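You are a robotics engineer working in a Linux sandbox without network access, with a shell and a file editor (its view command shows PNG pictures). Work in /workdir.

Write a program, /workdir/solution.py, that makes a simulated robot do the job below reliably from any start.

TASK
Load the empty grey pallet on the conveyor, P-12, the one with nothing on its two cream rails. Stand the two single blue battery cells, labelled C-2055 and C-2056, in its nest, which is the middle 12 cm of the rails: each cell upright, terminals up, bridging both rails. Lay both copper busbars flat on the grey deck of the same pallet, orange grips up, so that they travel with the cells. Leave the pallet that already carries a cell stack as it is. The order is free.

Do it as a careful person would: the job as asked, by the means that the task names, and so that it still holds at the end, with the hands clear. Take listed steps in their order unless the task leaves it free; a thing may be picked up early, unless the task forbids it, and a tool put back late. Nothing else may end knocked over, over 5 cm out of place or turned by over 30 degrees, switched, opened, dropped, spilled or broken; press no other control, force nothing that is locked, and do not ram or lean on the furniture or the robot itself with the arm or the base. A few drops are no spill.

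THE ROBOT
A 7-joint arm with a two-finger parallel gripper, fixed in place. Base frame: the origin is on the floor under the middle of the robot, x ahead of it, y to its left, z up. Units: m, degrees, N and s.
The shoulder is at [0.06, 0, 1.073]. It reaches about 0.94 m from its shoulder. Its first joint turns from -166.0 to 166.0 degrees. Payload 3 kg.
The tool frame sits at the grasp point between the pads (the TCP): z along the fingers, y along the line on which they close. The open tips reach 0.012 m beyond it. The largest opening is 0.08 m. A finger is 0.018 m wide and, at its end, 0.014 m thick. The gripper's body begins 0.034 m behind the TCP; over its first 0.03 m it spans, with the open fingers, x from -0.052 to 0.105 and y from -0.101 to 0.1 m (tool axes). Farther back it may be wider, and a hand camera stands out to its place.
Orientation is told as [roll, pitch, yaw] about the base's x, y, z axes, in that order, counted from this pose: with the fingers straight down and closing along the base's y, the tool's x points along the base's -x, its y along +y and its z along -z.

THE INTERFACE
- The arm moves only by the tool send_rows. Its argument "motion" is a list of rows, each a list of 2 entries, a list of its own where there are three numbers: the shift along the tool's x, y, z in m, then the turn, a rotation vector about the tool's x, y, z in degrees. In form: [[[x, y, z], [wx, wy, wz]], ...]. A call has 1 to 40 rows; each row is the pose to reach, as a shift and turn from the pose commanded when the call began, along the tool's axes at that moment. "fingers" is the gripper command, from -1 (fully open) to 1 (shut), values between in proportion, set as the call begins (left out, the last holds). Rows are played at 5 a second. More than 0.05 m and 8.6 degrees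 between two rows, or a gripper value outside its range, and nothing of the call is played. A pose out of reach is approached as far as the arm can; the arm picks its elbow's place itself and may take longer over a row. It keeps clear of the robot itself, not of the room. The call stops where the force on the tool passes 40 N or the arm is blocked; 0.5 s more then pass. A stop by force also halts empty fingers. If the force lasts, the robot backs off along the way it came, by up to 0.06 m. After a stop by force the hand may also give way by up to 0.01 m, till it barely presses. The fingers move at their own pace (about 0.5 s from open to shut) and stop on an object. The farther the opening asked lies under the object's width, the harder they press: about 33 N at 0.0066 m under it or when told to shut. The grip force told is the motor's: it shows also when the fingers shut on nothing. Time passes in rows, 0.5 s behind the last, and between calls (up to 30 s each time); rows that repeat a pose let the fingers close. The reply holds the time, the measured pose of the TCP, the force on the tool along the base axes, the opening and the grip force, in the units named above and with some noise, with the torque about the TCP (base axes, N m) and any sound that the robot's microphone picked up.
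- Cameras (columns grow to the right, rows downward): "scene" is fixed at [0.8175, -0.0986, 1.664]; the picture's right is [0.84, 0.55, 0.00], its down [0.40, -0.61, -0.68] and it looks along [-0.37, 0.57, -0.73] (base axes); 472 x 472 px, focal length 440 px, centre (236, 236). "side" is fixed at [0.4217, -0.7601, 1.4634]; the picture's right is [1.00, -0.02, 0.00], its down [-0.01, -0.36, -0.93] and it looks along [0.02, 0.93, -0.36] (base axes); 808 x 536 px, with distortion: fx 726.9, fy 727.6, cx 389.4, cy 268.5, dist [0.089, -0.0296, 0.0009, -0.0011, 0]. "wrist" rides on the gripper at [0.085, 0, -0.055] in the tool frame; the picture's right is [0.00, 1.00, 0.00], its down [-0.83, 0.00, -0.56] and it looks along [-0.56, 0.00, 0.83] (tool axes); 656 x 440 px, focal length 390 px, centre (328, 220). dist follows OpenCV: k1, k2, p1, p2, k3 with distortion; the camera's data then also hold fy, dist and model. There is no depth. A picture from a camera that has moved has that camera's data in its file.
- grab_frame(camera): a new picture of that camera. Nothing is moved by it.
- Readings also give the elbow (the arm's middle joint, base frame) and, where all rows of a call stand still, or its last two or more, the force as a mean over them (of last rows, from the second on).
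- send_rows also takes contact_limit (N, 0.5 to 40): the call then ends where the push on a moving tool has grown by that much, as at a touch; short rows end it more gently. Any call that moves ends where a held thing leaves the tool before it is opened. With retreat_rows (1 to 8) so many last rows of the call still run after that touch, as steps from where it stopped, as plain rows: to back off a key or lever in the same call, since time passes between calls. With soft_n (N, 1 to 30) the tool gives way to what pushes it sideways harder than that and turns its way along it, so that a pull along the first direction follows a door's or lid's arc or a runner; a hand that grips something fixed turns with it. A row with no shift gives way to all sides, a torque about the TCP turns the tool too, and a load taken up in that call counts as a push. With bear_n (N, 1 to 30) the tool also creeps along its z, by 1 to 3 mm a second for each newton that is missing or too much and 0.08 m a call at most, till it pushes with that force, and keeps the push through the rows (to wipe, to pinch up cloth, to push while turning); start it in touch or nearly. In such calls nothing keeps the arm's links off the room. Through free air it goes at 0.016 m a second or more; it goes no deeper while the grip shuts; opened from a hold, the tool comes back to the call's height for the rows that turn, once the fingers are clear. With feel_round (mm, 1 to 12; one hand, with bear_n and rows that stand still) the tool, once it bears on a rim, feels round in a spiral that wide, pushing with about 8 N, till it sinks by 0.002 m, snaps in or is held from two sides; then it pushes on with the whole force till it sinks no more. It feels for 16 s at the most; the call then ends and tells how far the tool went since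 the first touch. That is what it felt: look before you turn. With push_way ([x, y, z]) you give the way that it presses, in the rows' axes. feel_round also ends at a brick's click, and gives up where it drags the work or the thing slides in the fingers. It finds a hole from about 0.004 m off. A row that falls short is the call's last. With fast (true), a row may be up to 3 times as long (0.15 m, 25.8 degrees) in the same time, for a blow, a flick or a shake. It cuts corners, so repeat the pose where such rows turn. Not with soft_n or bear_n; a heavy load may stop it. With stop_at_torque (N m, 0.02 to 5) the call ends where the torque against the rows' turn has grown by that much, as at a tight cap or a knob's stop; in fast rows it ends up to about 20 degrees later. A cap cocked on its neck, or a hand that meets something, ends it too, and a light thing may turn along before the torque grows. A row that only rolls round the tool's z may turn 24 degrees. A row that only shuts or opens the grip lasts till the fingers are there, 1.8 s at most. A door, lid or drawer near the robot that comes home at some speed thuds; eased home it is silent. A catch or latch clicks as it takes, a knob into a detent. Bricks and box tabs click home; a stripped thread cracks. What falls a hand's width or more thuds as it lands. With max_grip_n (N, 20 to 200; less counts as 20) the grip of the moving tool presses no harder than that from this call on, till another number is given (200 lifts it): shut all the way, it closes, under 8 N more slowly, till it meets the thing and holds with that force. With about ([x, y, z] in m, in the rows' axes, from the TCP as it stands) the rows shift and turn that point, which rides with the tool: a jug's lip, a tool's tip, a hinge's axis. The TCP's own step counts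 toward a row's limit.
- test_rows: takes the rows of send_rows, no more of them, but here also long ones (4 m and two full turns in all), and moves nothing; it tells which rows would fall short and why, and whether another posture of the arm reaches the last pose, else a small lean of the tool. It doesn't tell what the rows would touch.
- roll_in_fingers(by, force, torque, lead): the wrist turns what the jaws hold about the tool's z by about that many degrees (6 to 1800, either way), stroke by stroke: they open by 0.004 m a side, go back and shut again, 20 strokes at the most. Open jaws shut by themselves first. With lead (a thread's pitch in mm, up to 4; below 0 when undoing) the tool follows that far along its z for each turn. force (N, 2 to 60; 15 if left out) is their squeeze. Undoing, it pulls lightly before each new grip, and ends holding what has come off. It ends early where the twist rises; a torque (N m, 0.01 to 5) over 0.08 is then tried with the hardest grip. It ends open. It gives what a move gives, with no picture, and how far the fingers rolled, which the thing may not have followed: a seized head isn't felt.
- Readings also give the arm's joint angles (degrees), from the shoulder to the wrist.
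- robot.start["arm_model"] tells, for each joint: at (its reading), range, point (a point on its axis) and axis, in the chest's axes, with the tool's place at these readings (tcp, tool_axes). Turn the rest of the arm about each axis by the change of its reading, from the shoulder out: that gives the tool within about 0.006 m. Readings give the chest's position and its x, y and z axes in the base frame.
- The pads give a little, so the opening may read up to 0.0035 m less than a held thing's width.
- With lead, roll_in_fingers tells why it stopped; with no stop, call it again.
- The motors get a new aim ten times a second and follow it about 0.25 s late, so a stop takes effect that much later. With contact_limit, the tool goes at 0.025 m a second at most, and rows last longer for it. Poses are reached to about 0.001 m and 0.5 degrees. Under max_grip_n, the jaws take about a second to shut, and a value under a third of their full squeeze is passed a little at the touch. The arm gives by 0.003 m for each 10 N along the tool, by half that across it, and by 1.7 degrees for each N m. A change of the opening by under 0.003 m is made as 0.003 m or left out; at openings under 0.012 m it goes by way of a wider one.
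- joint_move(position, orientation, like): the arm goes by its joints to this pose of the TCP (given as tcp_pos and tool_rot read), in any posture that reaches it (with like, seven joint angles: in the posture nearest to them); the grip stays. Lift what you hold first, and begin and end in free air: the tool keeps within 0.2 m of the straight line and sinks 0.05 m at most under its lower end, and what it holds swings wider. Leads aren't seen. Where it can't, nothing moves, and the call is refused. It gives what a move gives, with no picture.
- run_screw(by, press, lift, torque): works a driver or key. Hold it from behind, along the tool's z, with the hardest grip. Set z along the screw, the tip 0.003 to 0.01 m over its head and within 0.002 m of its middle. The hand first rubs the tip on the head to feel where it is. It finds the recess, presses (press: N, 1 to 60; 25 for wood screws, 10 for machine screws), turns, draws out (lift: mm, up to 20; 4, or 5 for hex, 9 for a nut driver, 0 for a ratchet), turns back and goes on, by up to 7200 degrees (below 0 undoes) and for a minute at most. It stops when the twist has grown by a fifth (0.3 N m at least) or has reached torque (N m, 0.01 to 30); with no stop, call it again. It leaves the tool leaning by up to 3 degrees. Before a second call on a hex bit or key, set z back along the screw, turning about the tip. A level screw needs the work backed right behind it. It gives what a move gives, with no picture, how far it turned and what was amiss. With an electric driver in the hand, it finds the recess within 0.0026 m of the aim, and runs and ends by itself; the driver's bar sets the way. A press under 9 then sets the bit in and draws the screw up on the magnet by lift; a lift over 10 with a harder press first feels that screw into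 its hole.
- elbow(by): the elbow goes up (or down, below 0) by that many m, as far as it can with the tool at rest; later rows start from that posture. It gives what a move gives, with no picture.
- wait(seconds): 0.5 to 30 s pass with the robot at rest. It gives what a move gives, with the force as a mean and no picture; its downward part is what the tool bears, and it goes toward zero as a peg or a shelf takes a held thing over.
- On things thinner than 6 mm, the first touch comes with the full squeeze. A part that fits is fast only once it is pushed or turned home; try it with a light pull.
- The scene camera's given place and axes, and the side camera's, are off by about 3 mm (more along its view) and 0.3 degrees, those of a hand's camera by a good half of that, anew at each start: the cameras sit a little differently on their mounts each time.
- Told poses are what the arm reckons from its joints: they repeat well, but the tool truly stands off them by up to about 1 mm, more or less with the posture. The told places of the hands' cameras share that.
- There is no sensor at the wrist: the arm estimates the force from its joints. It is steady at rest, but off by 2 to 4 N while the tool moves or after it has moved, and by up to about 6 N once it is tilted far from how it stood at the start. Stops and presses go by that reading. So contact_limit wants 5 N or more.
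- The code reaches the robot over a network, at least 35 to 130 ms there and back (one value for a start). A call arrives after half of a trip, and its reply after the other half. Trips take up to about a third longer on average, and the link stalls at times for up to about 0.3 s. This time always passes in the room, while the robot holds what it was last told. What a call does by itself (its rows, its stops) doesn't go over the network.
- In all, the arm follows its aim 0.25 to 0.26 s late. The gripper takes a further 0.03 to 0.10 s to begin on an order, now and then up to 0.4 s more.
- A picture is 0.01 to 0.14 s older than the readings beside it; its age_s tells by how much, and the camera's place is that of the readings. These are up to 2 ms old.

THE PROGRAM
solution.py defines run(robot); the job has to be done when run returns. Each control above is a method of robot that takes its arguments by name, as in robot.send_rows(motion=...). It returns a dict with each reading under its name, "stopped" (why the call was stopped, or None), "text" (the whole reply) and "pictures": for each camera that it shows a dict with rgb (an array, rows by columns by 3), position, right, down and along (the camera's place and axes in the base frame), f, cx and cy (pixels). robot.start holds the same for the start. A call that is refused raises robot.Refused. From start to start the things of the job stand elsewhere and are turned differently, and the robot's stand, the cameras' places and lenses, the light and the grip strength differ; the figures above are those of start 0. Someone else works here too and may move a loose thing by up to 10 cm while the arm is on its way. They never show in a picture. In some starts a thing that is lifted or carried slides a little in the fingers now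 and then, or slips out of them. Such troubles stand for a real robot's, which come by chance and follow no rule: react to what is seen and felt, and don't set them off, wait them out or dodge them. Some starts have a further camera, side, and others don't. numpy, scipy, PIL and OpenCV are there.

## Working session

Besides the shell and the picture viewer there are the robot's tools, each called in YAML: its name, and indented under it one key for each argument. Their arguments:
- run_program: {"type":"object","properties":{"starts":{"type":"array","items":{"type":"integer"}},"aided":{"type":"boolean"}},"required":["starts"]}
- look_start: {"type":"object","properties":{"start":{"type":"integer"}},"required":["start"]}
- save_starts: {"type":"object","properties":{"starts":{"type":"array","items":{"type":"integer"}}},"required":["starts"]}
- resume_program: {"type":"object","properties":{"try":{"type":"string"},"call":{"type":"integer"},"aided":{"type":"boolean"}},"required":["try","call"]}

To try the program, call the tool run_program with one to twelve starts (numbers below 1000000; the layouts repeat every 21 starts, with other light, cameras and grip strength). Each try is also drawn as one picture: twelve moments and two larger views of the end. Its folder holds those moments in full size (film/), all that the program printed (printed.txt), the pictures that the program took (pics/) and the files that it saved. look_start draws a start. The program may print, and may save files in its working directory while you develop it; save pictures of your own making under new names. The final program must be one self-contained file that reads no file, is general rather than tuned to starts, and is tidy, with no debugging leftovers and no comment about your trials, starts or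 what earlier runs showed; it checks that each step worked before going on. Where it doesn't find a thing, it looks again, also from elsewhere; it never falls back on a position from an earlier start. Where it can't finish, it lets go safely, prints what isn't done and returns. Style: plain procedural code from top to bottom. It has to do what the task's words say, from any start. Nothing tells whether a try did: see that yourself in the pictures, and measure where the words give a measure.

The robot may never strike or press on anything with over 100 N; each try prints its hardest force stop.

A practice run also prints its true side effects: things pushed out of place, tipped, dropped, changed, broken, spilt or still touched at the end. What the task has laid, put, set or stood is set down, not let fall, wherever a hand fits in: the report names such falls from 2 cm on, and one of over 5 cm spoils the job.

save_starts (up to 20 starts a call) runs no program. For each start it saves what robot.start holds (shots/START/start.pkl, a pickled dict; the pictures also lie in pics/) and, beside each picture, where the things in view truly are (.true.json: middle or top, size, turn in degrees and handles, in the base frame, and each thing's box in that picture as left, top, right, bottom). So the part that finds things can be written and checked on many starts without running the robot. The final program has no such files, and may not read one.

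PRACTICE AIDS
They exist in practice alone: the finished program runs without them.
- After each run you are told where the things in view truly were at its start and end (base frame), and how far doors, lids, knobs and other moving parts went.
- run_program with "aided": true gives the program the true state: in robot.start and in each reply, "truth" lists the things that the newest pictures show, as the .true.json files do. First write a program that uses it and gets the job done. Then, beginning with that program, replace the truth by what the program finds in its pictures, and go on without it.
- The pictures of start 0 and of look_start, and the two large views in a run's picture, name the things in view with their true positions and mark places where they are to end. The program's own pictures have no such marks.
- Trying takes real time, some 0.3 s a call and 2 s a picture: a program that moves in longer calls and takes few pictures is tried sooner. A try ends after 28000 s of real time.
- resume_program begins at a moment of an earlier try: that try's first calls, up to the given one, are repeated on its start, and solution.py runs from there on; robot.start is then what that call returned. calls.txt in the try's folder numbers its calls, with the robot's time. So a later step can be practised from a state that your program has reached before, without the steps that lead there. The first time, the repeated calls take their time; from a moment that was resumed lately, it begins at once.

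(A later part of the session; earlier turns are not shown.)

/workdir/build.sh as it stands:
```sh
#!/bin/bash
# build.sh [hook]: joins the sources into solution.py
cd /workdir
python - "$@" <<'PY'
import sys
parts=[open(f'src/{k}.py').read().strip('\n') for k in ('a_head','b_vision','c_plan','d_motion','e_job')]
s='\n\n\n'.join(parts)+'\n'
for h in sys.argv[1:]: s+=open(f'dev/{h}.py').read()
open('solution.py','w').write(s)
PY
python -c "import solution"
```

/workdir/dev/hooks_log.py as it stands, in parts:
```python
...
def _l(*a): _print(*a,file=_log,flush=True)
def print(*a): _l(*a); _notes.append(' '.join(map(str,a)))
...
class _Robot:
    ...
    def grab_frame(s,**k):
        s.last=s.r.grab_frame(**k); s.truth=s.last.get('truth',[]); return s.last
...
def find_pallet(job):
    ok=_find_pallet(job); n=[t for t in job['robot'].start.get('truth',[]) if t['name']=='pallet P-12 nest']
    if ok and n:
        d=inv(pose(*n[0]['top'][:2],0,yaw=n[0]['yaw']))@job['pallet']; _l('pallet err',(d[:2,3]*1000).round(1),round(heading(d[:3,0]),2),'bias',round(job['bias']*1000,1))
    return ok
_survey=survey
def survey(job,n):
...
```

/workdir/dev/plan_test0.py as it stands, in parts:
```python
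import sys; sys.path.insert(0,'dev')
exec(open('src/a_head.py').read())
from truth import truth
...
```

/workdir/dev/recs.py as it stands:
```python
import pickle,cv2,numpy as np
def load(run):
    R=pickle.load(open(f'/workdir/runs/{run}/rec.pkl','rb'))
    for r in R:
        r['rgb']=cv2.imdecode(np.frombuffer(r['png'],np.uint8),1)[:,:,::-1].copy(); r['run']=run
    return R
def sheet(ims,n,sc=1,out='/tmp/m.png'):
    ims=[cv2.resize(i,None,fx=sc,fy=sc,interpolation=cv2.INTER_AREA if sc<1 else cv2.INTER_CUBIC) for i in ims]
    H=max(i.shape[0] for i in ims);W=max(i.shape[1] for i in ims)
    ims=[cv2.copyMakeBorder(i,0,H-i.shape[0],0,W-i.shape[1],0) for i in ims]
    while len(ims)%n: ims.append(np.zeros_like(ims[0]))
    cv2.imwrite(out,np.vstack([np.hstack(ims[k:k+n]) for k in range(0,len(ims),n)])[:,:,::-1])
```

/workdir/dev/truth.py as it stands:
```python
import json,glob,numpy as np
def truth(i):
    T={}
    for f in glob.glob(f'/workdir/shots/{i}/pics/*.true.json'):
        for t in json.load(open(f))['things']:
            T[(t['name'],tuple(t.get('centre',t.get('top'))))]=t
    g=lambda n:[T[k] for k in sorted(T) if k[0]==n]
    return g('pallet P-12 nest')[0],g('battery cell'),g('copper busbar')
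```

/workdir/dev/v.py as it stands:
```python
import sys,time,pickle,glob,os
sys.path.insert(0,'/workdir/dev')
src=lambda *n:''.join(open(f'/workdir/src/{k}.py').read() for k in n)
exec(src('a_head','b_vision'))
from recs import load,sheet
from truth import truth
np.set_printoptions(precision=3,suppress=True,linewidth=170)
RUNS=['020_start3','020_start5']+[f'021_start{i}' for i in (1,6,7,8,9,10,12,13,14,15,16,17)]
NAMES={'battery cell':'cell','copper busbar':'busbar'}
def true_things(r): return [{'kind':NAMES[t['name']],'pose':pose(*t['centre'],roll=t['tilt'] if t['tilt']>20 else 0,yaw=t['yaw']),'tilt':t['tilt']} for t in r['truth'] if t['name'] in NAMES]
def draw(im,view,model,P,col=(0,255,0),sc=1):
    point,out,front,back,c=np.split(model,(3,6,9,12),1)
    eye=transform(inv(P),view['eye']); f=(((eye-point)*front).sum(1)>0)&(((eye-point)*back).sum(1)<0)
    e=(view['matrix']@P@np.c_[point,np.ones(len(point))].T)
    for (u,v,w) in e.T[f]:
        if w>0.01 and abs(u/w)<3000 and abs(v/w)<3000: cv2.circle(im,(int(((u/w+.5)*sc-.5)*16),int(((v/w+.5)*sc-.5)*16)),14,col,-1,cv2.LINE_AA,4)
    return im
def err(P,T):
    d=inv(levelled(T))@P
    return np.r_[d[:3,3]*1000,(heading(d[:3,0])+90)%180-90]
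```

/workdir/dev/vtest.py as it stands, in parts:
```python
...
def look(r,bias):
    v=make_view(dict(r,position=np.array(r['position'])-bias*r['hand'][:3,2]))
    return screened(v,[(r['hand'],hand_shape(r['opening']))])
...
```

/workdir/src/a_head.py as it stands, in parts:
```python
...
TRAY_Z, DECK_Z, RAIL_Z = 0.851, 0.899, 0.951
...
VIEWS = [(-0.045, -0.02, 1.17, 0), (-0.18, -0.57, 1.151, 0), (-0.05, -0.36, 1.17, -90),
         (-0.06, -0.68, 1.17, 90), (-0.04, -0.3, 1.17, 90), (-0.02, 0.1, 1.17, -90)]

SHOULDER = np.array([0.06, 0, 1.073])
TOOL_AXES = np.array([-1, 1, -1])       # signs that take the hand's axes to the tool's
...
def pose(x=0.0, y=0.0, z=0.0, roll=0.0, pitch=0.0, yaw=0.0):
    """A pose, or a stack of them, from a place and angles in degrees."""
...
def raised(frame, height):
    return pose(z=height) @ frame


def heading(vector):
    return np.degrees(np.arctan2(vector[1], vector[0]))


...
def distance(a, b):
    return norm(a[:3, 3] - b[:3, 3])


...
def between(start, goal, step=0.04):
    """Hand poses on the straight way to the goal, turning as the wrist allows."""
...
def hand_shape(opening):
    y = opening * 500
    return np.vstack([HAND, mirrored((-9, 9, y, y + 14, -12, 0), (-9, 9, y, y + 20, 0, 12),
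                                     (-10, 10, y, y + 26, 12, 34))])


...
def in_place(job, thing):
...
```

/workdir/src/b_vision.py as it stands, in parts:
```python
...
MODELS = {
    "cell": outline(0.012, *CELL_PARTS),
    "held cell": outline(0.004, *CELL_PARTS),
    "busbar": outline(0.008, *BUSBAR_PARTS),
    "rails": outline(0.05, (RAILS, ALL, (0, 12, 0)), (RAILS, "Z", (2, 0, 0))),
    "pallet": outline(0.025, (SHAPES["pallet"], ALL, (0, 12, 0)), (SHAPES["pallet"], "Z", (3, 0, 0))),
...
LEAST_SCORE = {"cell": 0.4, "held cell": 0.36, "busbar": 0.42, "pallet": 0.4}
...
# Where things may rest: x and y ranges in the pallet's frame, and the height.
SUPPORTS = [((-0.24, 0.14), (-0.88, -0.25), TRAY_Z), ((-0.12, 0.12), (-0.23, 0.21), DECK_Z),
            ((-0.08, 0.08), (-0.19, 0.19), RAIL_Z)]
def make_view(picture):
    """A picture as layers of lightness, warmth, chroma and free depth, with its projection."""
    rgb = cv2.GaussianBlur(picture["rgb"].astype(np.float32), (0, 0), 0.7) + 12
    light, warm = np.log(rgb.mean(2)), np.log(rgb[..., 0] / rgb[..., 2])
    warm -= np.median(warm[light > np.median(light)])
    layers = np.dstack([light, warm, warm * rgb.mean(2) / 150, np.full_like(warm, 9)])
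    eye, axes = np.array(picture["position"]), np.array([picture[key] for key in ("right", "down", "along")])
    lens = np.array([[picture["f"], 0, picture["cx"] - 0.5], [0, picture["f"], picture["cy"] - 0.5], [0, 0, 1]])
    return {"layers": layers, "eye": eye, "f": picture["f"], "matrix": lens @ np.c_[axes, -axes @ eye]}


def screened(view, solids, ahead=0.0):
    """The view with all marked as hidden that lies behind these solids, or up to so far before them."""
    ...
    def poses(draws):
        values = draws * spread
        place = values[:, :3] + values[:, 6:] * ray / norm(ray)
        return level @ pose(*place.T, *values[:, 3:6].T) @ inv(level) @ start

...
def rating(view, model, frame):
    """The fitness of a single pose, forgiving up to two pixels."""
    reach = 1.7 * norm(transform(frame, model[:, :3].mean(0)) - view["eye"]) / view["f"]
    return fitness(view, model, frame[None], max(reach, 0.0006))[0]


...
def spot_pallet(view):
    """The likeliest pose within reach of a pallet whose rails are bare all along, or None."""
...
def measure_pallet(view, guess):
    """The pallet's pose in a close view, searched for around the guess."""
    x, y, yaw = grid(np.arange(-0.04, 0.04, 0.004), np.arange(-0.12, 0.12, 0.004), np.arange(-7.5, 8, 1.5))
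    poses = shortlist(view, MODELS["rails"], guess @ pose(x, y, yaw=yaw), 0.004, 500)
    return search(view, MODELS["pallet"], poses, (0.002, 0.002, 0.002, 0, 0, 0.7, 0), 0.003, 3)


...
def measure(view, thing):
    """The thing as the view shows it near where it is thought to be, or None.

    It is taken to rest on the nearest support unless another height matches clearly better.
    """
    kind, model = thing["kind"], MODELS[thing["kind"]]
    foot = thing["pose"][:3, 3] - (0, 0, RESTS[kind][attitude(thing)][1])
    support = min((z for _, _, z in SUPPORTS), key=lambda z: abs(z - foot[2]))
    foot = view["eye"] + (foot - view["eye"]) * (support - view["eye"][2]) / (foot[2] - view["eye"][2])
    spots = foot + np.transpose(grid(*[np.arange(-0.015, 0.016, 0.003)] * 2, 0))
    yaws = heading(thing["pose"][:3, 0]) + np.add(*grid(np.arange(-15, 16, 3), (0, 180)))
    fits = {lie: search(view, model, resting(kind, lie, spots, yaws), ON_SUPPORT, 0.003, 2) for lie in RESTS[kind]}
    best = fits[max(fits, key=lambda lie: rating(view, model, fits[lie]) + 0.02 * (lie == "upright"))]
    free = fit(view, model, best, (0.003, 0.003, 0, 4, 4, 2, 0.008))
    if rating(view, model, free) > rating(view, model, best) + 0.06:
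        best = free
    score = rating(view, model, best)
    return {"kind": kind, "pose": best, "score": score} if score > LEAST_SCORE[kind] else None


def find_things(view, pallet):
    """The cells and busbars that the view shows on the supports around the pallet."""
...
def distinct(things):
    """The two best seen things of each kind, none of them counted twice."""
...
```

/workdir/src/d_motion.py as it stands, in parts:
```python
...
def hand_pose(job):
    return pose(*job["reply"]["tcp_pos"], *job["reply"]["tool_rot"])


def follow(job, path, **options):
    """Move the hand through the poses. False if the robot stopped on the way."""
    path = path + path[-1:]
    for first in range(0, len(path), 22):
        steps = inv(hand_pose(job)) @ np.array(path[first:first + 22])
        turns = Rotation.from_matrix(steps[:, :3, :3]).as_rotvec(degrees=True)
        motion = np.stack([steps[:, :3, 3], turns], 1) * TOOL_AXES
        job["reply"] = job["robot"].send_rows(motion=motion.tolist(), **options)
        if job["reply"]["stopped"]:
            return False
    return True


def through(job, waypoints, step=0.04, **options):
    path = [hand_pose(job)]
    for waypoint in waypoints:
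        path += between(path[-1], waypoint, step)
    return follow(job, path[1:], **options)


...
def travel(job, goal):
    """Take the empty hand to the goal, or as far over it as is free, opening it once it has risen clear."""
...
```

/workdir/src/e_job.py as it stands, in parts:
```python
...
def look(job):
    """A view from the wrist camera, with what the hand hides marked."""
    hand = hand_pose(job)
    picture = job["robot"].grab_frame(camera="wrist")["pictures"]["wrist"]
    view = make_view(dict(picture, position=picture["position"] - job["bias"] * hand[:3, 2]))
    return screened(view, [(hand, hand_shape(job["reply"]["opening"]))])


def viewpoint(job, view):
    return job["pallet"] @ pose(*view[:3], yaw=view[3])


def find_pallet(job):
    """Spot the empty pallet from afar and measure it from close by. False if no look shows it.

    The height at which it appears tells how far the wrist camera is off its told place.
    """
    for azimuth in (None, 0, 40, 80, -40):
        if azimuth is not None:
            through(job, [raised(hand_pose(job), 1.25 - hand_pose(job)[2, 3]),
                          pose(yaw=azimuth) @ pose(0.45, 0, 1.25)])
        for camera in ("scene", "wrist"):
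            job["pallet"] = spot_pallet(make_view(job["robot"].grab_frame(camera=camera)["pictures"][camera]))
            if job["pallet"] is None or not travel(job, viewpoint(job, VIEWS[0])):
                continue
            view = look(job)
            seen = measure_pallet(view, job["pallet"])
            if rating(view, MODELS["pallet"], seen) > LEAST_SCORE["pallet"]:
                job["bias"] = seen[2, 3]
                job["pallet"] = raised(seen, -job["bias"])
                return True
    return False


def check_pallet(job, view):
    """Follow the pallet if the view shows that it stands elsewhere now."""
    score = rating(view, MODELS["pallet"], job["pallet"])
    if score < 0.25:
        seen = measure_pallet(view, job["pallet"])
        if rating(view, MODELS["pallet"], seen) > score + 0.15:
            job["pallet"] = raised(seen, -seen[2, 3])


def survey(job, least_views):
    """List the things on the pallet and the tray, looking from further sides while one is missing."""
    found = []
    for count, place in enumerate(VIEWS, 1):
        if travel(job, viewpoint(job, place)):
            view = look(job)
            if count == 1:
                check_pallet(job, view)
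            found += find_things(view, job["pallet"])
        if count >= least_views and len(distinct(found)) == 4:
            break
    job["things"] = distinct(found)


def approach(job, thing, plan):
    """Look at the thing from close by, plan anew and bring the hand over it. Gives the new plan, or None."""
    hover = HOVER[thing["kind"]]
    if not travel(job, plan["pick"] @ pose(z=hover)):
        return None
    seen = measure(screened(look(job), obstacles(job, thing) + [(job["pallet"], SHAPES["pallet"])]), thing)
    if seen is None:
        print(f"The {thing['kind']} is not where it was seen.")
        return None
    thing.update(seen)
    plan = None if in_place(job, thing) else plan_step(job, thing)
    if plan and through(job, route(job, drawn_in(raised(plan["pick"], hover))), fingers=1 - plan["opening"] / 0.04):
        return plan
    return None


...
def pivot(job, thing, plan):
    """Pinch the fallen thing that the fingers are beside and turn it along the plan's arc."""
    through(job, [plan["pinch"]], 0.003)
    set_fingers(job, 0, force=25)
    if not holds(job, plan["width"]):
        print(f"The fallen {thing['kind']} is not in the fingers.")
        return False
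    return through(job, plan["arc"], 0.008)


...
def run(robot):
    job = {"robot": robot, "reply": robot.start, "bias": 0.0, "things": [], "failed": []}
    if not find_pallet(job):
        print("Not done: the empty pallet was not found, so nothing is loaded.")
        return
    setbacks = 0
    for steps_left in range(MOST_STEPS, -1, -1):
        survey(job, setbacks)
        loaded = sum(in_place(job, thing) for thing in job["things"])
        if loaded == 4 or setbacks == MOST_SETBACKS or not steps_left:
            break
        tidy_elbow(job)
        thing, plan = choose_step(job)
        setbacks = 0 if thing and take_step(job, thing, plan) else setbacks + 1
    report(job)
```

View /tmp/m.png

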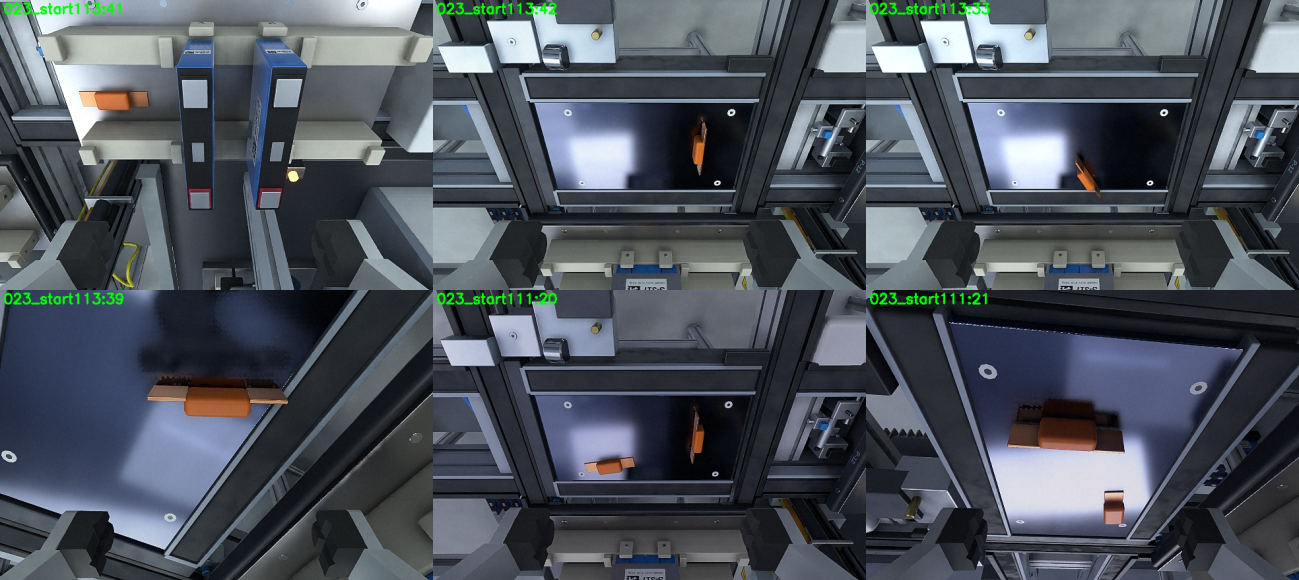

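```bash
cd /workdir && python - <<'EOF'
s=open('src/d_motion.py').read()
a=s.index('def follow'); b=s.index('def through')
s=s[:a]+'''def follow(job, path, **options):
    """Move the hand through the poses. False if the robot stopped or fell behind on the way."""
    while path:
        rows, path = between(hand_pose(job), path[0]) + path[1:20], path[20:]
        if len(rows) > 22:
            return False
        steps = inv(hand_pose(job)) @ np.array(rows + rows[-1:])
        turns = Rotation.from_matrix(steps[:, :3, :3]).as_rotvec(degrees=True)
        motion = np.stack([steps[:, :3, 3], turns], 1) * TOOL_AXES
        try:
            job["reply"] = job["robot"].send_rows(motion=motion.tolist(), **options)
        except job["robot"].Refused:
            return False
        if job["reply"]["stopped"]:
            return False
    return True


'''+s[b:]
open('src/d_motion.py','w').write(s)

s=open('src/b_vision.py').read()
s=s.replace('''    light, warm = np.log(rgb.mean(2)), np.log(rgb[..., 0] / rgb[..., 2])
    warm -= np.median(warm[light > np.median(light)])
''','''    light, tints = np.log(rgb.mean(2)), np.log(rgb[..., :1] / rgb[..., 1:])
    tints -= np.median(tints[light > np.median(light)], 0)
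    warm = np.minimum(tints[..., 1], 0.25 + 3 * np.maximum(tints[..., 0], 0))      # red over blue, but not yellow
''')
s=s.replace('''    if rating(view, model, free) > rating(view, model, best) + 0.06:''','''    if free[2, 3] > best[2, 3] - 0.002 and rating(view, model, free) > rating(view, model, best) + 0.06:''')
s=s.replace("It is taken to rest on the nearest support unless another height matches clearly better.","It is taken to rest on the nearest support unless a propped-up pose matches clearly better.")
s=s.replace("((-0.12, 0.12), (-0.23, 0.21), DECK_Z)","((-0.11, 0.11), (-0.23, 0.21), DECK_Z)")
open('src/b_vision.py','w').write(s)

s=open('src/a_head.py').read()
s=s.replace("(-0.06, -0.68, 1.17, 90), (-0.04, -0.3, 1.17, 90), (-0.02, 0.1, 1.17, -90)]","(-0.06, -0.68, 1.17, 90), (-0.04, -0.3, 1.17, 90), (-0.02, 0.1, 1.17, -90)]\nVIEW_ALONG_RAILS = (-0.02, -0.15, 1.17, 90)")
open('src/a_head.py','w').write(s)

s=open('src/e_job.py').read()
s=s.replace('''position=picture["position"] - job["bias"] * hand[:3, 2]''','''position=picture["position"] - hand[:3, :3] @ job["bias"]''')
a=s.index('def find_pallet'); b=s.index('def check_pallet')
s=s[:a]+'''def sight_pallet(job, place):
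    """The pallet's pose as it appears from this place near it, or None."""
    if not travel(job, viewpoint(job, place)):
        return None
    view = look(job)
    seen = measure_pallet(view, job["pallet"])
    return seen if rating(view, MODELS["pallet"], seen) > LEAST_SCORE["pallet"] else None


def calibrate(job, seen):
    """Work out how far the wrist camera is off its told place, and so where the pallet truly is.

    The camera's offset turns with the hand, so a second look with the hand turned sets it apart.
    """
    job["pallet"] = raised(seen, -seen[2, 3])
    sightings = [(hand_pose(job), seen)]
    again = sight_pallet(job, VIEW_ALONG_RAILS)
    if again is None or distance(again, seen) > 0.015:
        job["bias"] = np.array([0, 0, seen[2, 3]])
        return
    sightings.append((hand_pose(job), again))
    equations = np.vstack([np.c_[np.eye(3, 2), hand[:3, :3]] for hand, _ in sightings])
    answer = np.linalg.lstsq(equations, np.r_[seen[:3, 3], again[:3, 3]], rcond=None)[0]
    job["pallet"], job["bias"] = pose(*answer[:2], yaw=heading(seen[:3, 0] + again[:3, 0])), answer[2:]


def find_pallet(job):
    """Spot the empty pallet from afar and measure it from close by. False if no look shows it."""
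    for azimuth in (None, 0, 40, 80, -40):
        if azimuth is not None:
            through(job, [raised(hand_pose(job), 1.25 - hand_pose(job)[2, 3]),
                          pose(yaw=azimuth) @ pose(0.45, 0, 1.25)])
        for camera in ("scene", "wrist"):
            job["pallet"] = spot_pallet(make_view(job["robot"].grab_frame(camera=camera)["pictures"][camera]))
            seen = None if job["pallet"] is None else sight_pallet(job, VIEWS[0])
            if seen is not None:
                calibrate(job, seen)
                return True
    return False


'''+s[b:]
s=s.replace('''    """List the things on the pallet and the tray, looking from further sides while one is missing."""''','''    """List the things on the pallet and the tray, looking from further sides while one is missing or unclear."""''')
s=s.replace('''        if count >= least_views and len(distinct(found)) == 4:
            break
''','''        clear = [thing for thing in distinct(found)
                 if in_place(job, thing) or (thing["score"] > 0.5 and count >= max(2, least_views))]
        if len(clear) == 4:
            break
''')
s=s.replace('''"bias": 0.0,''','''"bias": np.zeros(3),''')
s=s.replace('''        print(f"The fallen {thing['kind']} is not in the fingers.")
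''','''        print(f"The fallen {thing['kind']} is not in the fingers.")
        job["failed"].append(plan["pick"])
''')
open('src/e_job.py','w').write(s)
s=open('dev/hooks_log.py').read()
s=s.replace("round(job['bias']*1000,1)","(job['bias']*1000).round(1)")
s=s.replace("_survey=survey",'''_sight=sight_pallet
def sight_pallet(job,place):
    p=_sight(job,place); n=[t for t in job['robot'].start.get('truth',[]) if t['name']=='pallet P-12 nest']
    if n and p is not None:
        d=inv(pose(*n[0]['top'][:2],0,yaw=n[0]['yaw']))@p; _l('sight err',(d[:3,3]*1000).round(1),round(heading(d[:3,0]),2))
    else: _l('sight',p is not None)
    return p
_survey=survey''')
open('dev/hooks_log.py','w').write(s)
s=open('dev/vtest.py').read()
s=s.replace("np.array(r['position'])-bias*r['hand'][:3,2]","np.array(r['position'])-r['hand'][:3,:3]@(np.array([0,0,1])*bias if np.ndim(bias)==0 else bias)")
open('dev/vtest.py','w').write(s)
EOF
./build.sh hooks_log; cat > dev/retest.py <<'EOF'
exec(open('/workdir/dev/v.py').read())
import multiprocessing as mp
for k in ('cell','busbar'): LEAST_SCORE[k]=0.33
def look(r):
    b=r['bias']; b=np.array([0,0,b]) if np.ndim(b)==0 else b
    v=make_view(dict(r,position=np.array(r['position'])-r['hand'][:3,:3]@b))
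    return screened(v,[(r['hand'],hand_shape(r['opening']))])
def work(a):
    run,k=a.split(':'); r=load(run)[int(k)]; v=look(r); TT=true_things(r); s=a
    for t in find_things(v,r['pallet']):
        T=[T for T in TT if T['kind']==t['kind'] and distance(T['pose'],t['pose'])<0.025]
        tilt=np.degrees(np.arccos(t['pose'][2,2]))
        s+=' %s%.2f'%(t['kind'][0].upper(),t['score'])+('%s %d/%d'%(err(t['pose'],T[0]['pose']).round().astype(int),tilt,T[0]['tilt']) if T else ' FALSE%s'%((inv(r['pallet'])@t['pose'])[:3,3]*1000).round())
    return s
if __name__=='__main__':
  with mp.Pool(2) as p:
    for t in p.imap(work,sys.argv[1:]): print(t)
EOF
OMP_NUM_THREADS=1 python dev/retest.py 023_start113:{24,27,30,33,35,37,38,40,41,42,44,48} 023_start111:{17,20,23}; OMP_NUM_THREADS=1 python /tmp/sp.py | tr ';' '\n' | awk -F'[][]' '{print $2}' | tr '\n' ';'
```

```text
023_start113:24 B0.75[-8  1  0  0] 2/180
023_start113:27 B0.68[-2  2  0  1] 90/90
023_start113:30 B0.61[ 1  1  0 -1] 88/90
023_start113:33 B0.47[ -7   3  -5 -13] 2/90
023_start113:35 B0.46[ -6   3  -5 -13] 2/90
023_start113:37 B0.47[ -5   1  -5 -10] 178/90
023_start113:38 B0.60[ 3  4 -5  2] 3/90
023_start113:40 C0.74[-2 -2  0  0] 0/0 C0.53[-2 -3  0  1] 0/0 B0.69[3 0 0 2] 1/0
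023_start113:41 C0.74[-1 -3  0  0] 0/0 C0.54[-2 -3  0  1] 0/0 B0.71[3 0 0 2] 1/0
023_start113:42 B0.61[ 0  1  0 -1] 89/90
023_start113:44 C0.75[-1 -2  0  0] 0/0 C0.54[-2 -3  0  1] 0/0 B0.71[3 0 0 1] 1/0
023_start113:48 C0.72[-1 -3  0  0] 0/0 C0.54[-2 -3  0  1] 0/0 B0.70[3 0 0 1] 1/0 B0.55[ 3 -1  0  0] 1/0
023_start111:17 B0.79[-2 -3  0  1] 1/0 B0.65[-4  1 -2  0] 89/90
023_start111:20 B0.78[-2 -3  0  1] 1/0 B0.43[-10   2  -5   6] 178/90
023_start111:23 B0.79[-2 -3  0  0] 1/0 B0.44[-12   2  -5   6] 178/90
-14 -18   0;  3 -17   1;-4 -1  2;-1 23  0;  3 -57   0;-4  6 -1;3 8 1;11 -1  0;  7 -11   1;  1 -74   1;  7 -11   1;  7 -11   1;-9 22  0;  3 -17   1;  0 -33  -1; -6 -18   0;-7 -7  2;11 -1  0;-6  4  1; -7 -37   0;  3 -22  -1;-4 -8  0; 3 -2  2;  7 -11   1;-1  2 -1;-12  18   0;-3  7 -1;3 8 1;  0 -11   0; -4 -64  -2;  1 -31   0;  7 -33   0;  7 -11   1;  1 -10   2;  3 -17   1; 0 10  1; -6 -18  -5;-7  8 -2;-11  -1   1; 4 -7  0;;
```

run_program:
  starts: [107,108,116,117,118,119,120,121,122,123]
  aided: true

```text
start 107: the program ran to its end; ended at 214 s after 86 calls; force stops 0; side effects: none; picture: runs/024_start107/film.png
truly, at the start (base frame, m): copper busbar middle [0.721, 0.138, 0.86], turned 152.0 degrees; workpiece pallet middle [0.303, 0.696, 0.916], turned 45.0 degrees; copper busbar middle [0.822, 0.254, 0.859], turned -110.0 degrees; battery cell middle [0.569, 0.343, 0.9], turned 45.0 degrees; pallet P-12 nest top [0.297, 0.703, 0.951], turned 45.0 degrees; battery cell middle [0.695, 0.349, 0.9], turned 66.0 degrees
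truly, at the end (base frame, m): copper busbar middle [0.414, 0.602, 0.906], turned 135.0 degrees; workpiece pallet middle [0.303, 0.696, 0.916], turned 45.0 degrees; copper busbar middle [0.393, 0.581, 0.906], turned -45.0 degrees; battery cell middle [0.273, 0.727, 0.998], turned 45.0 degrees; pallet P-12 nest top [0.297, 0.703, 0.951], turned 45.0 degrees; battery cell middle [0.321, 0.678, 0.998], turned 45.0 degrees

start 108: the program ran to its end; ended at 268 s after 103 calls; force stops 0; side effects: none; picture: runs/024_start108/film.png
truly, at the start (base frame, m): copper busbar middle [0.774, 0.382, 0.859], turned 68.0 degrees; workpiece pallet middle [0.304, 0.767, 0.916], turned 45.0 degrees; copper busbar middle [0.828, 0.269, 0.859], turned 89.0 degrees; battery cell middle [0.598, 0.441, 0.898], turned -150.0 degrees; pallet P-12 nest top [0.297, 0.774, 0.951], turned 45.0 degrees; battery cell middle [0.611, 0.337, 0.9], turned -118.0 degrees
truly, at the end (base frame, m): copper busbar middle [0.394, 0.65, 0.906], turned -45.0 degrees; workpiece pallet middle [0.304, 0.767, 0.916], turned 45.0 degrees; copper busbar middle [0.417, 0.673, 0.906], turned -45.0 degrees; battery cell middle [0.322, 0.747, 0.998], turned -135.0 degrees; pallet P-12 nest top [0.297, 0.774, 0.951], turned 45.0 degrees; battery cell middle [0.273, 0.795, 0.998], turned -135.0 degrees
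The busbar is not in the fingers.

start 116: the program ran to its end; ended at 789 s after 279 calls; force stops 0; side effects: none; picture: runs/024_start116/film.png
truly, at the start (base frame, m): copper busbar middle [0.733, 0.155, 0.858], turned 136.0 degrees; workpiece pallet middle [0.303, 0.697, 0.916], turned 45.0 degrees; copper busbar middle [0.789, 0.259, 0.858], turned -13.0 degrees; battery cell middle [0.648, 0.354, 0.898], turned -144.0 degrees; pallet P-12 nest top [0.297, 0.703, 0.951], turned 45.0 degrees; battery cell middle [0.702, 0.295, 0.898], turned -137.0 degrees
truly, at the end (base frame, m): copper busbar middle [0.394, 0.581, 0.906], turned -45.0 degrees; workpiece pallet middle [0.303, 0.697, 0.916], turned 45.0 degrees; copper busbar middle [0.418, 0.605, 0.906], turned -45.0 degrees; battery cell middle [0.273, 0.726, 0.998], turned -135.0 degrees; pallet P-12 nest top [0.297, 0.703, 0.951], turned 45.0 degrees; battery cell middle [0.321, 0.678, 0.998], turned -135.0 degrees
The cell is not in the fingers. | The busbar is not in the fingers. | The busbar is not in the fingers. | The busbar is not in the fingers. | The busbar is not in the fingers. | The busbar is not in the fingers. | The busbar is not in the fingers. | The busbar is not in the fingers. | The busbar is not in the fingers. | The busbar is not in the fingers.

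start 117: the program ran to its end; ended at 609 s after 221 calls; force stops 0; side effects: none; picture: runs/024_start117/film.png
truly, at the start (base frame, m): copper busbar middle [0.765, 0.024, 0.858], turned -82.0 degrees; workpiece pallet middle [0.339, 0.52, 0.916], turned 45.0 degrees; copper busbar middle [0.874, 0.066, 0.859], turned 168.0 degrees; battery cell middle [0.635, 0.154, 0.9], turned 39.0 degrees; pallet P-12 nest top [0.332, 0.526, 0.951], turned 45.0 degrees; battery cell middle [0.733, 0.14, 0.9], turned 27.0 degrees
truly, at the end (base frame, m): copper busbar middle [0.45, 0.428, 0.906], turned 135.0 degrees; workpiece pallet middle [0.339, 0.52, 0.916], turned 45.0 degrees; copper busbar middle [0.427, 0.404, 0.906], turned 135.0 degrees; battery cell middle [0.356, 0.502, 0.998], turned 45.0 degrees; pallet P-12 nest top [0.332, 0.526, 0.951], turned 45.0 degrees; battery cell middle [0.309, 0.551, 0.998], turned 45.0 degrees
The cell is not in the fingers. | The busbar is not in the fingers. | The busbar is not in the fingers. | The busbar is not in the fingers. | The busbar is not in the fingers. | The busbar is not in the fingers.

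start 118: the program ran to its end; ended at 213 s after 84 calls; force stops 0; side effects: none; picture: runs/024_start118/film.png
truly, at the start (base frame, m): copper busbar middle [0.683, -0.481, 0.859], turned 46.0 degrees; workpiece pallet middle [0.757, 0.228, 0.916], turned 0.0 degrees; copper busbar middle [0.753, -0.395, 0.858], turned -169.0 degrees; battery cell middle [0.737, -0.243, 0.898], turned -166.0 degrees; pallet P-12 nest top [0.757, 0.237, 0.951], turned 0.0 degrees; battery cell middle [0.8, -0.3, 0.9], turned 0.0 degrees
truly, at the end (base frame, m): copper busbar middle [0.771, 0.083, 0.906], turned 90.0 degrees; workpiece pallet middle [0.757, 0.228, 0.916], turned 0.0 degrees; copper busbar middle [0.739, 0.083, 0.906], turned 90.0 degrees; battery cell middle [0.757, 0.203, 0.998], turned -180.0 degrees; pallet P-12 nest top [0.757, 0.237, 0.951], turned 0.0 degrees; battery cell middle [0.758, 0.271, 0.998], turned 0.0 degrees

start 119: the program ran to its end; ended at 226 s after 87 calls; force stops 0; side effects: none; picture: runs/024_start119/film.png
truly, at the start (base frame, m): copper busbar middle [0.782, 0.237, 0.858], turned -162.0 degrees; workpiece pallet middle [0.339, 0.732, 0.916], turned 45.0 degrees; copper busbar middle [0.729, 0.319, 0.858], turned 153.0 degrees; battery cell middle [0.627, 0.4, 0.9], turned 45.0 degrees; pallet P-12 nest top [0.332, 0.738, 0.951], turned 45.0 degrees; battery cell middle [0.776, 0.375, 0.899], turned -51.0 degrees
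truly, at the end (base frame, m): copper busbar middle [0.432, 0.617, 0.906], turned 135.0 degrees; workpiece pallet middle [0.339, 0.732, 0.916], turned 45.0 degrees; copper busbar middle [0.453, 0.638, 0.906], turned 135.0 degrees; battery cell middle [0.31, 0.761, 0.998], turned 45.0 degrees; pallet P-12 nest top [0.332, 0.738, 0.951], turned 45.0 degrees; battery cell middle [0.358, 0.712, 0.998], turned 45.0 degrees

start 120: the program ran to its end; ended at 345 s after 134 calls; force stops 0; side effects: none; picture: runs/024_start120/film.png
truly, at the start (base frame, m): copper busbar middle [0.762, 0.042, 0.859], turned 124.0 degrees; workpiece pallet middle [0.339, 0.59, 0.916], turned 45.0 degrees; copper busbar middle [0.884, 0.111, 0.859], turned 178.0 degrees; battery cell middle [0.803, 0.181, 0.9], turned -160.0 degrees; pallet P-12 nest top [0.332, 0.597, 0.951], turned 45.0 degrees; battery cell middle [0.668, 0.296, 0.9], turned 14.0 degrees
truly, at the end (base frame, m): copper busbar middle [0.452, 0.496, 0.906], turned 135.0 degrees; workpiece pallet middle [0.339, 0.59, 0.916], turned 45.0 degrees; copper busbar middle [0.43, 0.474, 0.906], turned 135.0 degrees; battery cell middle [0.308, 0.619, 0.998], turned -135.0 degrees; pallet P-12 nest top [0.332, 0.597, 0.951], turned 45.0 degrees; battery cell middle [0.357, 0.571, 0.998], turned 45.0 degrees
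The cell is not in the fingers. | The busbar is not in the fingers.

start 121: the program ran to its end; ended at 302 s after 115 calls; force stops 0; side effects: none; picture: runs/024_start121/film.png
truly, at the start (base frame, m): copper busbar middle [0.645, -0.423, 0.859], turned 33.0 degrees; workpiece pallet middle [0.707, 0.278, 0.916], turned 0.0 degrees; copper busbar middle [0.791, -0.44, 0.86], turned 133.0 degrees; battery cell middle [0.78, -0.195, 0.9], turned -70.0 degrees; pallet P-12 nest top [0.707, 0.287, 0.951], turned 0.0 degrees; battery cell middle [0.736, -0.304, 0.9], turned 5.0 degrees
truly, at the end (base frame, m): copper busbar middle [0.723, 0.134, 0.906], turned 90.0 degrees; workpiece pallet middle [0.707, 0.278, 0.916], turned 0.0 degrees; copper busbar middle [0.691, 0.133, 0.906], turned -90.0 degrees; battery cell middle [0.707, 0.254, 0.998], turned 0.0 degrees; pallet P-12 nest top [0.707, 0.287, 0.951], turned 0.0 degrees; battery cell middle [0.706, 0.322, 0.998], turned 0.0 degrees
The busbar is not in the fingers.

start 122: the program ran to its end; ended at 206 s after 85 calls; force stops 0; side effects: none; picture: runs/024_start122/film.png
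truly, at the start (base frame, m): copper busbar middle [0.712, 0.244, 0.858], turned 140.0 degrees; workpiece pallet middle [0.339, 0.732, 0.916], turned 45.0 degrees; copper busbar middle [0.744, 0.319, 0.858], turned 119.0 degrees; battery cell middle [0.673, 0.461, 0.9], turned -133.0 degrees; pallet P-12 nest top [0.332, 0.738, 0.951], turned 45.0 degrees; battery cell middle [0.817, 0.319, 0.898], turned -45.0 degrees
truly, at the end (base frame, m): copper busbar middle [0.426, 0.616, 0.906], turned 135.0 degrees; workpiece pallet middle [0.339, 0.732, 0.916], turned 45.0 degrees; copper busbar middle [0.45, 0.639, 0.906], turned 134.0 degrees; battery cell middle [0.307, 0.761, 0.998], turned -135.0 degrees; pallet P-12 nest top [0.332, 0.738, 0.951], turned 45.0 degrees; battery cell middle [0.356, 0.714, 0.998], turned 45.0 degrees

start 123: the program ran to its end; ended at 209 s after 85 calls; force stops 0; side effects: none; picture: runs/024_start123/film.png
truly, at the start (base frame, m): copper busbar middle [0.82, 0.059, 0.858], turned -145.0 degrees; workpiece pallet middle [0.339, 0.59, 0.916], turned 45.0 degrees; copper busbar middle [0.836, 0.16, 0.858], turned -49.0 degrees; battery cell middle [0.657, 0.262, 0.898], turned 45.0 degrees; pallet P-12 nest top [0.332, 0.597, 0.951], turned 45.0 degrees; battery cell middle [0.672, 0.171, 0.9], turned -130.0 degrees
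truly, at the end (base frame, m): copper busbar middle [0.427, 0.474, 0.906], turned -45.0 degrees; workpiece pallet middle [0.339, 0.59, 0.916], turned 45.0 degrees; copper busbar middle [0.449, 0.495, 0.906], turned -45.0 degrees; battery cell middle [0.308, 0.62, 0.998], turned 45.0 degrees; pallet P-12 nest top [0.332, 0.597, 0.951], turned 45.0 degrees; battery cell middle [0.356, 0.572, 0.998], turned -135.0 degrees
```

```bash
cd /workdir; for d in runs/024_*; do echo $(basename $d) $(grep -E "^(sight|pallet)" $d/log.txt | tr -s ' '); done | cut -c5-170; for s in 116 117; do echo == $s; grep -E "close|plan|left the|not in" runs/024_start$s/log.txt | sed 's/stopped in row//; s/: the held thing left the tool; th//' | cut -c1-85 | paste -s -d' ' | sed 's/   close/\nclose/g' | tr -s ' ' | cut -c1-235; done
```

```text
start107 sight err [ 5.1 -1.5 -5.6] 0.07 sight err [ 2.1 2.3 -5. ] -0.13 pallet err [ 1.7 -1.2] -0.03 bias [ 3.5 -0.4 -5.3]
start108 sight err [-0.9 -3.3 0.3] 0.09 sight err [ 0.6 -3.9 0.1] 0.09 pallet err [ 0.2 -2.8] 0.09 bias [-1. -0.5 0.2]
start116 sight err [ 2.1 -0.5 0.3] 0.07 sight err [ 1. -0.1 0.2] 0.0 pallet err [ 1.3 -0.9] 0.04 bias [0.8 0.3 0.2]
start117 sight err [-3.4 -0.8 2.1] 0.14 sight err [ 0.9 -2.5 0.8] 0.22 pallet err [-0.4 0.5] 0.18 bias [-3. -1.3 1.4]
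start118 sight err [2.4 2.8 2.2] -0.05 sight err [-0.8 0.9 3.1] -0.06 pallet err [1.7 0.3] -0.05 bias [0.6 2.5 2.6]
start119 sight err [ 4.4 -1.8 -0.1] 0.07 sight err [ 1.3 -0.4 -1.3] 0.04 pallet err [ 2.1 -2.7] 0.06 bias [ 2.3 0.8 -0.7]
start120 sight err [ 1.3 -2.1 -0.5] -0.01 sight err [ 1.2 -2.1 0.1] -0.09 pallet err [ 1.3 -2.1] -0.05 bias [-0. 0. -0.2]
start121 sight err [0.7 1.3 2.2] 0.14 sight err [-1.1 -0.1 2.1] 0.02 pallet err [ 0.5 -0.3] 0.08 bias [0.2 1.6 2.2]
start122 sight err [ 2. 2.5 -1.8] -0.06 sight err [-0.4 0.9 -1.3] -0.16 pallet err [1.6 0.4] -0.11 bias [ 0.4 2. -1.6]
start123 sight err [1.8 0.3 1. ] -0.21 sight err [ 1.8 0.5 -0.4] -0.09 pallet err [1.7 0.4] -0.15 bias [ 0.1 -0.1 0.3]
== 116

close cell [1, -495, 899] yaw -9 tilt 0 sc 0.66 err [2, 0, 0]/0 plan [0, -4, -9] 0.0265 0.044 cost 0.6 [ 0. 34.] 
close cell [-2, -575, 899] yaw 177 tilt 0 sc 0.67 err [2, 1, 0]/0 plan [0, -4, -2] 0.0265 0.044 cost 3.7 [ 0. -34.] follow False [ 0.1 -1.2 -64.9] 5 [ -3. -575. 991.] [0.9, -0.9, -1.1] {} The cell is not in the fingers. 
close cell [-1, -577, 899] yaw 177 tilt 0 sc 0.66 err [2, 1, 0]/0 plan [0, -4, -2] 0.0265 0.044 cost 3.7 [ 0. -34.] 
close busbar [-79, -696, 858] yaw -88 tilt 0 sc 0.70 err [2, 1, 0]/0 plan [0, 0, 1] 0.044 0.058 cost 3.7 [ 13. -154.] follow False [ -0.5 -0.2 -44.4] 7 [ -80. -695. 988.] [1.7, 0.5, -0.5] {} The busbar is not in the fingers. 
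close busbar [35, -662, 858] yaw 122 tilt 0 sc 0.74 err [2, 1, 0]/0 plan [0, 0, 32] 0.044 0.058 cost 4.1 [ 13. -154.] The busbar is not in the fingers. 
close busbar [42, -562, 858] yaw 125 tilt 0 sc 0.78 err [2, 2, 0]/0 plan [0, 0, 36] 0.044 0.058 cost 4.2 [ 13. -154.] 
close busbar [-28, -697, 871] yaw -110 tilt 1 sc 0.74 err [1, 1, 13]/180 plan [0, 4, -21] 0.044 0.058 cost 6.0 [ -19. -154.] The busbar is not in the fingers. 
close busbar [-28, -698, 870] yaw -110 tilt 1 sc 0.73 err [1, 0, 12]/180 plan [0, 4, -21] 0.044 0.058 cost 6.1 [ -19. -154.] The busbar is not in the fingers. 
close busbar [-28, -698, 870] yaw -110 tilt 1 sc 0.74 err [1, 0, 12]/180 plan [0, 4, -21] 0.044 0.058 cost 5.9 [ -19. -154.] The busbar is not in the fingers. 
close busbar [-28, -698, 870] yaw 69 tilt 0 sc 0.74 err [1, 0, 12]/180 plan [0, 4, -21] 0.044 0.058 cost 5.8 [ -19. -154.] The busbar is not in the fingers. 
close busbar [-27, -698, 858] yaw 69 tilt 178 sc 0.57 err [2, 1, 0]/180 plan [0, 0, -111] 0.025 0.039 cost 4.8 [ -25. -490.] follow False [ 45.2 -45.4 0.5] 15: the held thing left the tool; t [ -25. -554. The busbar is not in the finge
close busbar [-18, -562, 858] yaw 143 tilt 179 sc 0.70 err [2, 2, 0]/180 plan [0, -15, 54] 0.044 0.054 cost 2.6 arc 
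close busbar [-2, -544, 864] yaw -37 tilt 90 sc 0.76 err [2, 2, 0]/90 plan [0, -15, 53] 0.044 0.054 cost 2.6 arc 
close busbar [12, -527, 858] yaw -40 tilt 0 sc 0.76 err [1, 1, 0]/0 plan [0, 4, 50] 0.044 0.058 cost 7.3 [ -19. -154.] follow False [ 0.4 0.1 -97.9] 4 [ 12. -526. 935.] [1.8, 0.3, -0.8] {} The busbar is not in the fingers. 
close busbar [18, -526, 858] yaw -38 tilt 0 sc 0.75 err [2, 2, 0]/0 plan [0, 4, 51] 0.044 0.058 cost 7.2 [ -19. -154.] follow False [ 158.3 -130.7 89.5] 9 [ 1.000e+00 -3.580e+02 1.033e+03] [1.3, 0. The busbar is not in the fingers. 
close busbar [-31, -431, 858] yaw -37 tilt 0 sc 0.73 err [2, 2, 0]/0 plan [0, 4, 53] 0.044 0.058 cost 7.1 [ -19. -154.]
== 117

close cell [9, -555, 901] yaw 162 tilt 0 sc 0.67 err [-2, 1, 1]/1 plan [0, -4, -18] 0.0265 0.044 cost 0.6 [ 0. 34.] follow False [ 0.5 0.5 -33.3] 7 [ 9. -556. 1023.] [0.5, -0.7, 0.2] {} The cell is not in the fingers. 
close cell [-5, -559, 899] yaw 150 tilt 0 sc 0.66 err [0, 1, 0]/0 plan [0, -4, -30] 0.0265 0.044 cost 0.5 [ 0. 34.] 
close cell [-49, -477, 901] yaw 174 tilt 0 sc 0.69 err [0, 1, 1]/1 plan [0, -4, -6] 0.0265 0.044 cost 3.5 [ 0. -34.] 
close busbar [-51, -661, 858] yaw -126 tilt 0 sc 0.70 err [-1, 0, 0]/0 plan [0, 0, -37] 0.044 0.058 cost 3.0 [ 13. -154.] follow False [ 0.1 0.2 -68.7] 6 [ -51. -660. 964.] [-0.4, -0.8, -1.2] {} The busbar is not in the fingers. 
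close busbar [-75, -655, 872] yaw 76 tilt 2 sc 0.70 err [-1, 1, 14]/180 plan [0, 0, -13] 0.044 0.058 cost 2.6 [ 13. -154.] The busbar is not in the fingers. 
close busbar [-75, -655, 873] yaw -103 tilt 3 sc 0.69 err [-1, 1, 15]/180 plan [0, 0, -13] 0.044 0.058 cost 2.4 [ 13. -154.] The busbar is not in the fingers. 
close busbar [-75, -655, 858] yaw 77 tilt 178 sc 0.61 err [-1, 1, 0]/180 plan [0, 0, -103] 0.025 0.039 cost 4.7 [ -25. -490.] 
close busbar [-24, -490, 858] yaw 0 tilt 179 sc 0.60 plan [0, -15, -91] 0.044 0.054 cost 2.5 arc 
close busbar [-24, -513, 864] yaw 178 tilt 90 sc 0.53 err [0, -1, 0]/90 plan [0, -15, -91] 0.044 0.054 cost 2.5 arc 
close busbar [-26, -529, 858] yaw -1 tilt 0 sc 0.67 err [-1, 1, 0]/0 plan [0, 0, -91] 0.044 0.058 cost 2.9 [ 13. -154.] follow False [ 0.3 -0.3 -82.4] 5 [ -26. -530. 950.] [-0.4, -0.3, 0.3] {} The busbar is not in the fingers. 
close busbar [-17, -507, 858] yaw -168 tilt 0 sc 0.69 err [-1, 0, 0]/0 plan [0, 0, -79] 0.044 0.058 cost 3.5 [ 13. -154.] 
close busbar [56, -709, 858] yaw -57 tilt 2 sc 0.74 err [0, 0, -1]/2 plan [0, -12, -57] 0.025 0.039 cost 8.8 [ -25. -490.] follow False [ 84.3 -37.3 0.5] 8 [ 6. -574. 897.] [1.6, -0.5, -1.7] {} The busbar is not in the fingers. 
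close busbar [25, -624, 858] yaw 130 tilt 0 sc 0.70 err [-2, 0, 0]/0 plan [0, 4, 40] 0.044 0.058 cost 5.9 [ -19. -154.]
```

```bash
cd /workdir && cat > /tmp/v2.py <<'EOF'
exec(open('/workdir/dev/v.py').read())
import glob
items=[]
for d in sorted(glob.glob('runs/02[2-9]_*')):
    run=d[5:]
    for k,r in enumerate(pickle.load(open(d+'/rec.pkl','rb'))):
        if r['tag'] in('approach','survey'):
            for t in r['truth']:
                if t['name']=='copper busbar' and t['tilt']>20:
                    c=np.array(t['centre'])-r['position']; z=c@r['along']; u=r['cx']+r['f']*(c@r['right'])/z; v=r['cy']+r['f']*(c@r['down'])/z
                    if 30<u<626 and 20<v<380: items.append((run,k,r['tag'],t['tilt'],u,v,z,t['centre'],t['yaw']))
pickle.dump(items,open('/tmp/fallen.pkl','wb'))
print(len(items),sum(i[3]>150 for i in items))
ims=[]; last=None
for run,k,tag,tilt,u,v,z,c,yaw in items:
    if tilt>150 and (run,tag,round(u/8),round(v/8))!=last and (tag=='approach' or len(ims)<2):
        last=(run,tag,round(u/8),round(v/8)); r=load(run)[k]; s=z/0.16*1.4
        im=cv2.warpAffine(r['rgb'],np.array([[s,0,215-s*u],[0,s,130-s*v]]),(430,260),flags=cv2.INTER_CUBIC); cv2.putText(im,f'{run[4:]}:{k}',(5,20),0,0.6,(0,255,0),1); ims.append(im)
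sheet(ims[:12],3)
EOF
python /tmp/v2.py
```

```text
49 28
```

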